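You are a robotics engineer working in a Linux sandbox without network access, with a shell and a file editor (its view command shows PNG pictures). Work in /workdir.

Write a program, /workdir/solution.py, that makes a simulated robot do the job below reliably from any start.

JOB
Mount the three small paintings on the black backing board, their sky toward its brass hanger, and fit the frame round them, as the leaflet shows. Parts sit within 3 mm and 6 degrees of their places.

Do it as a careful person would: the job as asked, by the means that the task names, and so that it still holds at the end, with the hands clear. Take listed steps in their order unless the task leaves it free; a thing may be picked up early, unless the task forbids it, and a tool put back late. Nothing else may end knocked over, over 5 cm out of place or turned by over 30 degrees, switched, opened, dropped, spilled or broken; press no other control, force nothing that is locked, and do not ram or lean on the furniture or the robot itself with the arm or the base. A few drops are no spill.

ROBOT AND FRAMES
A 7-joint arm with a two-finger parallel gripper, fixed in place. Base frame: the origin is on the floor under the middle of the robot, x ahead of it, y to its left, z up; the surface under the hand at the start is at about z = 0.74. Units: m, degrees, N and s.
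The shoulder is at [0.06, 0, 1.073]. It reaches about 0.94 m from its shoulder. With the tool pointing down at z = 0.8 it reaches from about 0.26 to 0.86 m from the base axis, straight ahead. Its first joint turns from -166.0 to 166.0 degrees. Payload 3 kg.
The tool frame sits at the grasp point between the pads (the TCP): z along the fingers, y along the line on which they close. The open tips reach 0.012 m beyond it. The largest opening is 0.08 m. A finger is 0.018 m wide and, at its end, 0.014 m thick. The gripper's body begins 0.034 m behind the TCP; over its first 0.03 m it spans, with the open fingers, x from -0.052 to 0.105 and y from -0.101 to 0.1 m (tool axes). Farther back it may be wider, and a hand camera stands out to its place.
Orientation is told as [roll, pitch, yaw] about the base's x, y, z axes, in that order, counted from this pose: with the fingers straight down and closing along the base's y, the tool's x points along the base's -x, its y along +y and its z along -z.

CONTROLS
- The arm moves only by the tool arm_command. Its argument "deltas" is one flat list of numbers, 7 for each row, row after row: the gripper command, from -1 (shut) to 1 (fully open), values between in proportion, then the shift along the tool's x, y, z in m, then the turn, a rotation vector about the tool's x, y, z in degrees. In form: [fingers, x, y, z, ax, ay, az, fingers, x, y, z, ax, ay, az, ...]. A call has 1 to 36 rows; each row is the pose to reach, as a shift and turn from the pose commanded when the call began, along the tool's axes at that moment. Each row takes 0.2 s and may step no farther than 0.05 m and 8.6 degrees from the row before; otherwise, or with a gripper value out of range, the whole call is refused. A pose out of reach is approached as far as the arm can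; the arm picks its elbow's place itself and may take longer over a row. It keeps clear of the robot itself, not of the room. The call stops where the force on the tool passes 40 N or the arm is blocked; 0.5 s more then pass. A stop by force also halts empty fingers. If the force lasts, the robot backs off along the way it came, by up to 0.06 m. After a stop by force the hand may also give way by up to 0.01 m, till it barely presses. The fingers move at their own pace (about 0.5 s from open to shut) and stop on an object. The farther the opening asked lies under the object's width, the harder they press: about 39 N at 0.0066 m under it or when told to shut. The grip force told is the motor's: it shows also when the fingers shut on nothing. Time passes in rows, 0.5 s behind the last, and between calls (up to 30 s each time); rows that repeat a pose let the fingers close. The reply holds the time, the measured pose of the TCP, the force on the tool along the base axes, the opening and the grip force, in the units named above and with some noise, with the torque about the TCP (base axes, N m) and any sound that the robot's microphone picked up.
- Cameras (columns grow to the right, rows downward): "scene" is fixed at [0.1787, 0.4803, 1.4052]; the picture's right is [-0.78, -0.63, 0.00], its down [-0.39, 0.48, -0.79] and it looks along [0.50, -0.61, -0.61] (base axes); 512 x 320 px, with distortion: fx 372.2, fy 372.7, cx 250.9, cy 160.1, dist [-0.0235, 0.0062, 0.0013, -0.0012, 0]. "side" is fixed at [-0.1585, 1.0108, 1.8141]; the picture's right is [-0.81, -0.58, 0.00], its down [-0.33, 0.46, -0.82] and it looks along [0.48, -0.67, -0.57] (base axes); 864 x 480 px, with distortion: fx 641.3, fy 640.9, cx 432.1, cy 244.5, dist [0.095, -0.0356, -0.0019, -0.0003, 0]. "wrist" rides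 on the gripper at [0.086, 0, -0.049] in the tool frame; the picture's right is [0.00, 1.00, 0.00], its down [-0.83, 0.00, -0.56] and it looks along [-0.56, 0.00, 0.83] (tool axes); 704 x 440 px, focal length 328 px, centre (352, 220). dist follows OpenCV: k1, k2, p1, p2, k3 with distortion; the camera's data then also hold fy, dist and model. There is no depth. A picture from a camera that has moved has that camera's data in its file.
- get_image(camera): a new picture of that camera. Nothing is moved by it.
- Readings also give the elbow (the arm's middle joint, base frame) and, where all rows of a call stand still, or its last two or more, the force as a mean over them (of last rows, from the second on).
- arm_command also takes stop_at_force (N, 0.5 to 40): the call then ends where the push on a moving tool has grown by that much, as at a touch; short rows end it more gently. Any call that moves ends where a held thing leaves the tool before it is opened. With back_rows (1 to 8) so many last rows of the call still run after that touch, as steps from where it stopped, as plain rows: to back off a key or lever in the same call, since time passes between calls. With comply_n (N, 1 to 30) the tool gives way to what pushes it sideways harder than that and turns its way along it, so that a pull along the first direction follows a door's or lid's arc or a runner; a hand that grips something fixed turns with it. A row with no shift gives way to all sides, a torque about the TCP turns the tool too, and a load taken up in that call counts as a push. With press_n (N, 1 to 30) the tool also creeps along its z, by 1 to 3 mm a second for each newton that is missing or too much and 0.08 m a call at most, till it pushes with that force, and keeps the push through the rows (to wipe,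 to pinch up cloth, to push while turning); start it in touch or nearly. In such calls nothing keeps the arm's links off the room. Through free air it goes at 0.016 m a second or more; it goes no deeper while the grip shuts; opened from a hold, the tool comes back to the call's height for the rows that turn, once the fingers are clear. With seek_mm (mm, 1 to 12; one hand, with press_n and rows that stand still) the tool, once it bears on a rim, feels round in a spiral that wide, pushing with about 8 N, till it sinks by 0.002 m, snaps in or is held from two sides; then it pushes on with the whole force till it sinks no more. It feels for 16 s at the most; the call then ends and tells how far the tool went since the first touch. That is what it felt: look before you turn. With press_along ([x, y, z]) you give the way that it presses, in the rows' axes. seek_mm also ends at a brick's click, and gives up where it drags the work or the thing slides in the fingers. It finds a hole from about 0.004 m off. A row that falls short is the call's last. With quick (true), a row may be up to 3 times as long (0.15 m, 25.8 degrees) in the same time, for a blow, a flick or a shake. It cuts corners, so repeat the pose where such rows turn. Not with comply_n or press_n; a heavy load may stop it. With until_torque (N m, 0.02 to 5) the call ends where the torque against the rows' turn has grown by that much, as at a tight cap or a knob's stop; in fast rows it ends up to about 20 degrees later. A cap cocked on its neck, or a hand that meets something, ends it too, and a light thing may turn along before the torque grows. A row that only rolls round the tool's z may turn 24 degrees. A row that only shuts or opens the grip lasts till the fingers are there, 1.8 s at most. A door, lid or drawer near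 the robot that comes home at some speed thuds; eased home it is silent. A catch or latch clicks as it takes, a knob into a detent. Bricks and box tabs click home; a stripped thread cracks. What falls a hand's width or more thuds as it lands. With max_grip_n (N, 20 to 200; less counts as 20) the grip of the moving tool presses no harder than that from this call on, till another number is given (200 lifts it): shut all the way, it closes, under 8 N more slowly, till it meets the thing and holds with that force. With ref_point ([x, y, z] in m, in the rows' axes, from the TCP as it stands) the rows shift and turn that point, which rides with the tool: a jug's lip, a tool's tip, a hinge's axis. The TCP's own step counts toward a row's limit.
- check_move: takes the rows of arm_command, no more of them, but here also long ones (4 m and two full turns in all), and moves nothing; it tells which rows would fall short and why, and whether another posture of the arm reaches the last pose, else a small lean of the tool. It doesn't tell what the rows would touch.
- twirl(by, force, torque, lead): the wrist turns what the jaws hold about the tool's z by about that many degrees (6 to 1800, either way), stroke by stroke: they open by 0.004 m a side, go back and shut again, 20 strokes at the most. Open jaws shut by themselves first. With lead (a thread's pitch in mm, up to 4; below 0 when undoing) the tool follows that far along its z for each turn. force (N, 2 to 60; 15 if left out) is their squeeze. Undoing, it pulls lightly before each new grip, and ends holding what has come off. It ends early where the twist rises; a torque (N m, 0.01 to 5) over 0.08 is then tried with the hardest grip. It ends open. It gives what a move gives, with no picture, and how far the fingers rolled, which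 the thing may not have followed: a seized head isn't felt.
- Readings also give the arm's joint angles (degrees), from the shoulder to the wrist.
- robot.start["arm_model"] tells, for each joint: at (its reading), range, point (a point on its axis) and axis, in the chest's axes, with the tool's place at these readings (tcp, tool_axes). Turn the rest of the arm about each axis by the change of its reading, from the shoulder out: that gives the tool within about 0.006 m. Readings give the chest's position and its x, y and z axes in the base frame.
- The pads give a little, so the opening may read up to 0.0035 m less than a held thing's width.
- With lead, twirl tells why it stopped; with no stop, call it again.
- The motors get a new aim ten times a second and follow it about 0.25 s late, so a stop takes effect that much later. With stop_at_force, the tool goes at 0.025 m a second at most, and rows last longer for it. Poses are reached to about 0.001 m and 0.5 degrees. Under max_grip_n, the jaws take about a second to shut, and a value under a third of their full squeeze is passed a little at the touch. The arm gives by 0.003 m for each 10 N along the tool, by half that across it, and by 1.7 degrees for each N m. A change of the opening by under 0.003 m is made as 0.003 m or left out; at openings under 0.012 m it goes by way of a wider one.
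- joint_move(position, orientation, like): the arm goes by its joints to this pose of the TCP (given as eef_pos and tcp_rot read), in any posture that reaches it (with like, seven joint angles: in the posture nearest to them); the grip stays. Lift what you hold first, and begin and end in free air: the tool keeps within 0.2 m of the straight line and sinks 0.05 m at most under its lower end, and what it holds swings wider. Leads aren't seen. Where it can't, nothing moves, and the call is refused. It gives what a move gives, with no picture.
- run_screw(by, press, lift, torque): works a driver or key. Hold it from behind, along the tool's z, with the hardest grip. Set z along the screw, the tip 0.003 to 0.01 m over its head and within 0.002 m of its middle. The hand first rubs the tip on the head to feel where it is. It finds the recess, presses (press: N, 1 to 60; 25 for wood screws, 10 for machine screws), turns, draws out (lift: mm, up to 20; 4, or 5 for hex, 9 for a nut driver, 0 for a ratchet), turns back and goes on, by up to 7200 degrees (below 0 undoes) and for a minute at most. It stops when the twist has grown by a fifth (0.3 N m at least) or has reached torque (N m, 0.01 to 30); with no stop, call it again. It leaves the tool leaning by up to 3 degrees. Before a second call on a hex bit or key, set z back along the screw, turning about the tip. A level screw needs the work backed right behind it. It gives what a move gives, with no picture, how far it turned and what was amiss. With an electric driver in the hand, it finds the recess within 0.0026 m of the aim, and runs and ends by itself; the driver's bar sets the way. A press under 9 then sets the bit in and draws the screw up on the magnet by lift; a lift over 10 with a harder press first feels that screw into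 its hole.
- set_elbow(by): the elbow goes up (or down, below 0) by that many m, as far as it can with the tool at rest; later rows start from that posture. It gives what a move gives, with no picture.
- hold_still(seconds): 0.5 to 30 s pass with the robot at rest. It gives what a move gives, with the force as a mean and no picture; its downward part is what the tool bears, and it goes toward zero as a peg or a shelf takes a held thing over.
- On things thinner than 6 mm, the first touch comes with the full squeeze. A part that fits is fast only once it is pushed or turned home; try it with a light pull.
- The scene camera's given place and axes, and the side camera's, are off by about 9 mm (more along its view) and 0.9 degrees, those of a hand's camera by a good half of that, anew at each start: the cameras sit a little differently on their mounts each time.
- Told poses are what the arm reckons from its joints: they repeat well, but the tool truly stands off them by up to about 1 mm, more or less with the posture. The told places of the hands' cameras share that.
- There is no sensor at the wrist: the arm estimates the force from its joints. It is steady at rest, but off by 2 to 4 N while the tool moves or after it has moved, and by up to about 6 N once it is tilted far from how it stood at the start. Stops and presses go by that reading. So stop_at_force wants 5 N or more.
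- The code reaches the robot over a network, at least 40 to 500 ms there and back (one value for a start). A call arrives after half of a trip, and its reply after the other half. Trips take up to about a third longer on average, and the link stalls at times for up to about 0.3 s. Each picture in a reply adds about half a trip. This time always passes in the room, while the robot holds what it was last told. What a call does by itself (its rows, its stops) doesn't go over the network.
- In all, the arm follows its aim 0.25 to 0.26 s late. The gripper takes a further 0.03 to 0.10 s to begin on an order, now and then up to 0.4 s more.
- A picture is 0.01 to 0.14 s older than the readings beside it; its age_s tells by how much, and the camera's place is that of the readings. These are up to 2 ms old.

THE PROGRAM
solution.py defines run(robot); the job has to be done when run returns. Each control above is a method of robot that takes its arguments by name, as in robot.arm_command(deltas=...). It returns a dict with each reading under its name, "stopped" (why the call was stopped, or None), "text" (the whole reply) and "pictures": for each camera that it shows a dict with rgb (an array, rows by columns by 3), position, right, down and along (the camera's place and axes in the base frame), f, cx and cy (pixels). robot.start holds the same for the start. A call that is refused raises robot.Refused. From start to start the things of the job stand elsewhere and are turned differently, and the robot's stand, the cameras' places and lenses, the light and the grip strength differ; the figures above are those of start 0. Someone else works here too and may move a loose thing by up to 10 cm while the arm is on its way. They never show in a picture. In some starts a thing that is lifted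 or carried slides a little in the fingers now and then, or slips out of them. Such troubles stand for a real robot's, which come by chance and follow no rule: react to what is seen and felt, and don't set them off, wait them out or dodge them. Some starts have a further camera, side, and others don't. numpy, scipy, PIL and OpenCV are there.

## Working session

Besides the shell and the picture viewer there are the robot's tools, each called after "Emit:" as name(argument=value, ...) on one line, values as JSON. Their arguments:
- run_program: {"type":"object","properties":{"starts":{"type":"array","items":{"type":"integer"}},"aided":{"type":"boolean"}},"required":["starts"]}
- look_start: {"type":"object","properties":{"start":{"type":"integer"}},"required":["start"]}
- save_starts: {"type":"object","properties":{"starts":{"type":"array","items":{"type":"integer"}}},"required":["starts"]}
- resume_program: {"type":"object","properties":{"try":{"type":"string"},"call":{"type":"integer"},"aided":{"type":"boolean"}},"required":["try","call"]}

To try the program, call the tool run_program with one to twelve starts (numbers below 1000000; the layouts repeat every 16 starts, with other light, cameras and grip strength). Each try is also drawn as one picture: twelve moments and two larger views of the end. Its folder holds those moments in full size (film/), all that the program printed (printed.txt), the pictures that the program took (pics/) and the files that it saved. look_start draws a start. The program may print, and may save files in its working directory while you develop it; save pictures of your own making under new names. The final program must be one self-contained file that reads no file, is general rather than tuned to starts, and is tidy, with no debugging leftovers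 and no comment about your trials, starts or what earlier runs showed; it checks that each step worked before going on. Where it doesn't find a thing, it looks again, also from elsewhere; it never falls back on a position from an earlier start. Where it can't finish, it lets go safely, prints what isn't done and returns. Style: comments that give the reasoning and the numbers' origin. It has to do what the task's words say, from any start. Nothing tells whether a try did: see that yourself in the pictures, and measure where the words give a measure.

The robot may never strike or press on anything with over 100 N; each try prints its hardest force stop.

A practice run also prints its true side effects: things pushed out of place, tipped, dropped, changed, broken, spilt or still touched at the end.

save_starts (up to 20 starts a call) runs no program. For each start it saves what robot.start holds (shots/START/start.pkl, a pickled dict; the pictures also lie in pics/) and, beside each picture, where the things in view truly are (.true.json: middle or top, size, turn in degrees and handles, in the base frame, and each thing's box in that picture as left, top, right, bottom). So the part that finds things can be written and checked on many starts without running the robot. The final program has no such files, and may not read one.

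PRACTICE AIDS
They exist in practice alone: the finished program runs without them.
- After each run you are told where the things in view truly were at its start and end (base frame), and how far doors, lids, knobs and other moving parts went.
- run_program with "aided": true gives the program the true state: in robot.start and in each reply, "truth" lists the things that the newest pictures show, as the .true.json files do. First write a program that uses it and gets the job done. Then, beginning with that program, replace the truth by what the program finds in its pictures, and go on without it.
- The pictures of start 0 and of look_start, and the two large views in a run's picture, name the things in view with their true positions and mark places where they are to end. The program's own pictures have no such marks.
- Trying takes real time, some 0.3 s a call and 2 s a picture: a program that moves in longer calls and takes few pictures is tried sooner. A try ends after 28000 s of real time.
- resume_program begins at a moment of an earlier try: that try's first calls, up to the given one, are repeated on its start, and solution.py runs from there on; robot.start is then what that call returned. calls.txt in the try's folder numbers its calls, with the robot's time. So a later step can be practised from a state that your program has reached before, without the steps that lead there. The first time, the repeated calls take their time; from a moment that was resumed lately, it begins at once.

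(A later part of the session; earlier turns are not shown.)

```bash
cd /workdir && ls runs/035_start319205 && for d in runs/035_*; do echo "== $d $(sha256sum $d/solution.py | cut -c1-8)"; cat $d/printed.txt | cut -c1-160 | tail -12; done; echo; sed -n 1,50p dev/meas.py
```

```text
calls.txt
film
film.png
pics
printed.txt
solution.py
== runs/035_start177610 cb0a7810
Done: the paintings and the frame sit in their places.
== runs/035_start288004 cb0a7810
Done: the paintings and the frame sit in their places.
== runs/035_start319205 cb0a7810
Setback: the lighthouse painting slipped out of the fingers.
Setback: the short moulding has been moved.
Done: the paintings and the frame sit in their places.
== runs/035_start423212 cb0a7810
Done: the paintings and the frame sit in their places.
== runs/035_start512002 cb0a7810
Done: the paintings and the frame sit in their places.
== runs/035_start640405 cb0a7810
Done: the paintings and the frame sit in their places.
== runs/035_start704815 cb0a7810
Done: the paintings and the frame sit in their places.
== runs/035_start731203 cb0a7810
Done: the paintings and the frame sit in their places.
== runs/035_start866403 cb0a7810
Setback: the lighthouse painting slipped out of the fingers.
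Setback: the sailing boat painting slipped out of the fingers.
Done: the paintings and the frame sit in their places.
== runs/035_start955206 cb0a7810
Setback: the lighthouse painting slipped out of the fingers.
Setback: the sailing boat painting has been moved.
Done: the paintings and the frame sit in their places.

import numpy as np, cv2, pickle
from scipy.spatial.transform import Rotation as Rot
from scipy.optimize import least_squares
from scipy.ndimage import map_coordinates
def load(f):
    p=pickle.load(open(f,'rb'))['pictures']['wrist']
    R=np.c_[p['right'],p['down'],p['along']]; u,_,v=np.linalg.svd(R)
    return dict(img=cv2.GaussianBlur(p['rgb'].astype(np.float32),(0,0),0.7),rgb=p['rgb'],R=u@v,t=np.array(p['position']),f=p['f'],c=np.array([p['cx'],p['cy']])-0.5)
def campose(v,C): return v['R']@Rot.from_rotvec(C[3:6]*1e-3).as_matrix(), v['t']+v['R']@C[:3]*1e-3
def proj(v,C,P):
    R,t=campose(v,C); q=(P-t)@R; x=q[...,:2]/q[...,2:]
    return x*(1+C[7]*1e-3*(x**2).sum(-1,keepdims=True))*(v['f']+C[6])+v['c']
def prism(poly,z0,z1,bottom=True,vert=True):
    E=[];n=len(poly); poly=np.array(poly,float)
    N=[np.r_[(poly[(i+1)%n]-poly[i])[::-1]*[1,-1],0] for i in range(n)]
    N=[a/np.linalg.norm(a) for a in N]
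    for i in range(n):
        a,b=poly[i],poly[(i+1)%n]
        E.append((np.r_[a,z1],np.r_[b,z1],N[i],np.array([0,0,1.])))
        if bottom: E.append((np.r_[a,z0],np.r_[b,z0],N[i],np.array([0,0,-1.])))
        if vert: E.append((np.r_[a,z0],np.r_[a,z1],N[i],N[i-1]))
    return E
def rect(cx,cy,a,b): return [(cx-a/2,cy-b/2),(cx+a/2,cy-b/2),(cx+a/2,cy+b/2),(cx-a/2,cy+b/2)]
def fit(views,model,x0,free,names,sil_only=True,rads=(8,5,3,2,2)):
    x=np.array(x0,float); free=np.array(free)
    for rad in rads:
        E=model(x); M=[]
        for v in views:
            R,t=campose(v,x); m=[]
            for k,(a,b,n1,n2) in enumerate(E):
                d=t-(a+b)/2; d/=np.linalg.norm(d); c1,c2=n1@d,n2@d
                if max(c1,c2)<0.05: continue
                if min(c1,c2)>0 and (sil_only or min(c1,c2)<0.25): continue
                pa,pb=proj(v,x,a),proj(v,x,b); L=np.linalg.norm(pb-pa)
                if L<10 or L>2000: continue
                s=np.linspace(.15,.85,max(2,int(L/8))); uv=proj(v,x,a+s[:,None]*(b-a)); tn=(pb-pa)/L; nn=np.array([-tn[1],tn[0]])
                o=np.arange(-rad-1,rad+1.01,.25)
                G=uv[:,None,None]+o[None,:,None,None]*nn+np.arange(-2,3)[None,None,:,None]*tn
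                pr=np.stack([map_coordinates(v['img'][...,c],[G[...,1],G[...,0]],order=1) for c in range(3)],-1).mean(2)
                g=np.linalg.norm(pr[:,6:]-pr[:,:-6],axis=-1); j=g.argmax(1)
                for i in range(len(s)):
                    u=uv[i]
                    if not(8<u[0]<696 and 8<u[1]<(432 if 232<u[0]<470 else 322)): continue
                    if 0<j[i]<g.shape[1]-1 and g[i,j[i]]>8:
                        y=g[i,j[i]-1:j[i]+2]; off=o[j[i]+3]+.25*.5*(y[0]-y[2])/(y[0]-2*y[1]+y[2]-1e-9)
                        m.append((k,s[i],*(u+off*nn),*nn))
            M.append(np.array(m))
        def res(z,split=False):
            y=x.copy(); y[free]=z; E=model(y); A=np.array([e[0] for e in E]); B=np.array([e[1] for e in E]); r=[]
            for v,m in zip(views,M):
```

```bash
cd /workdir && sha256sum solution.py
```

```text
cb0a78104ed88a3282e4ee68d330b6d5a20e6c28a342e8a188aafcb9cc6af9e6  solution.py
```

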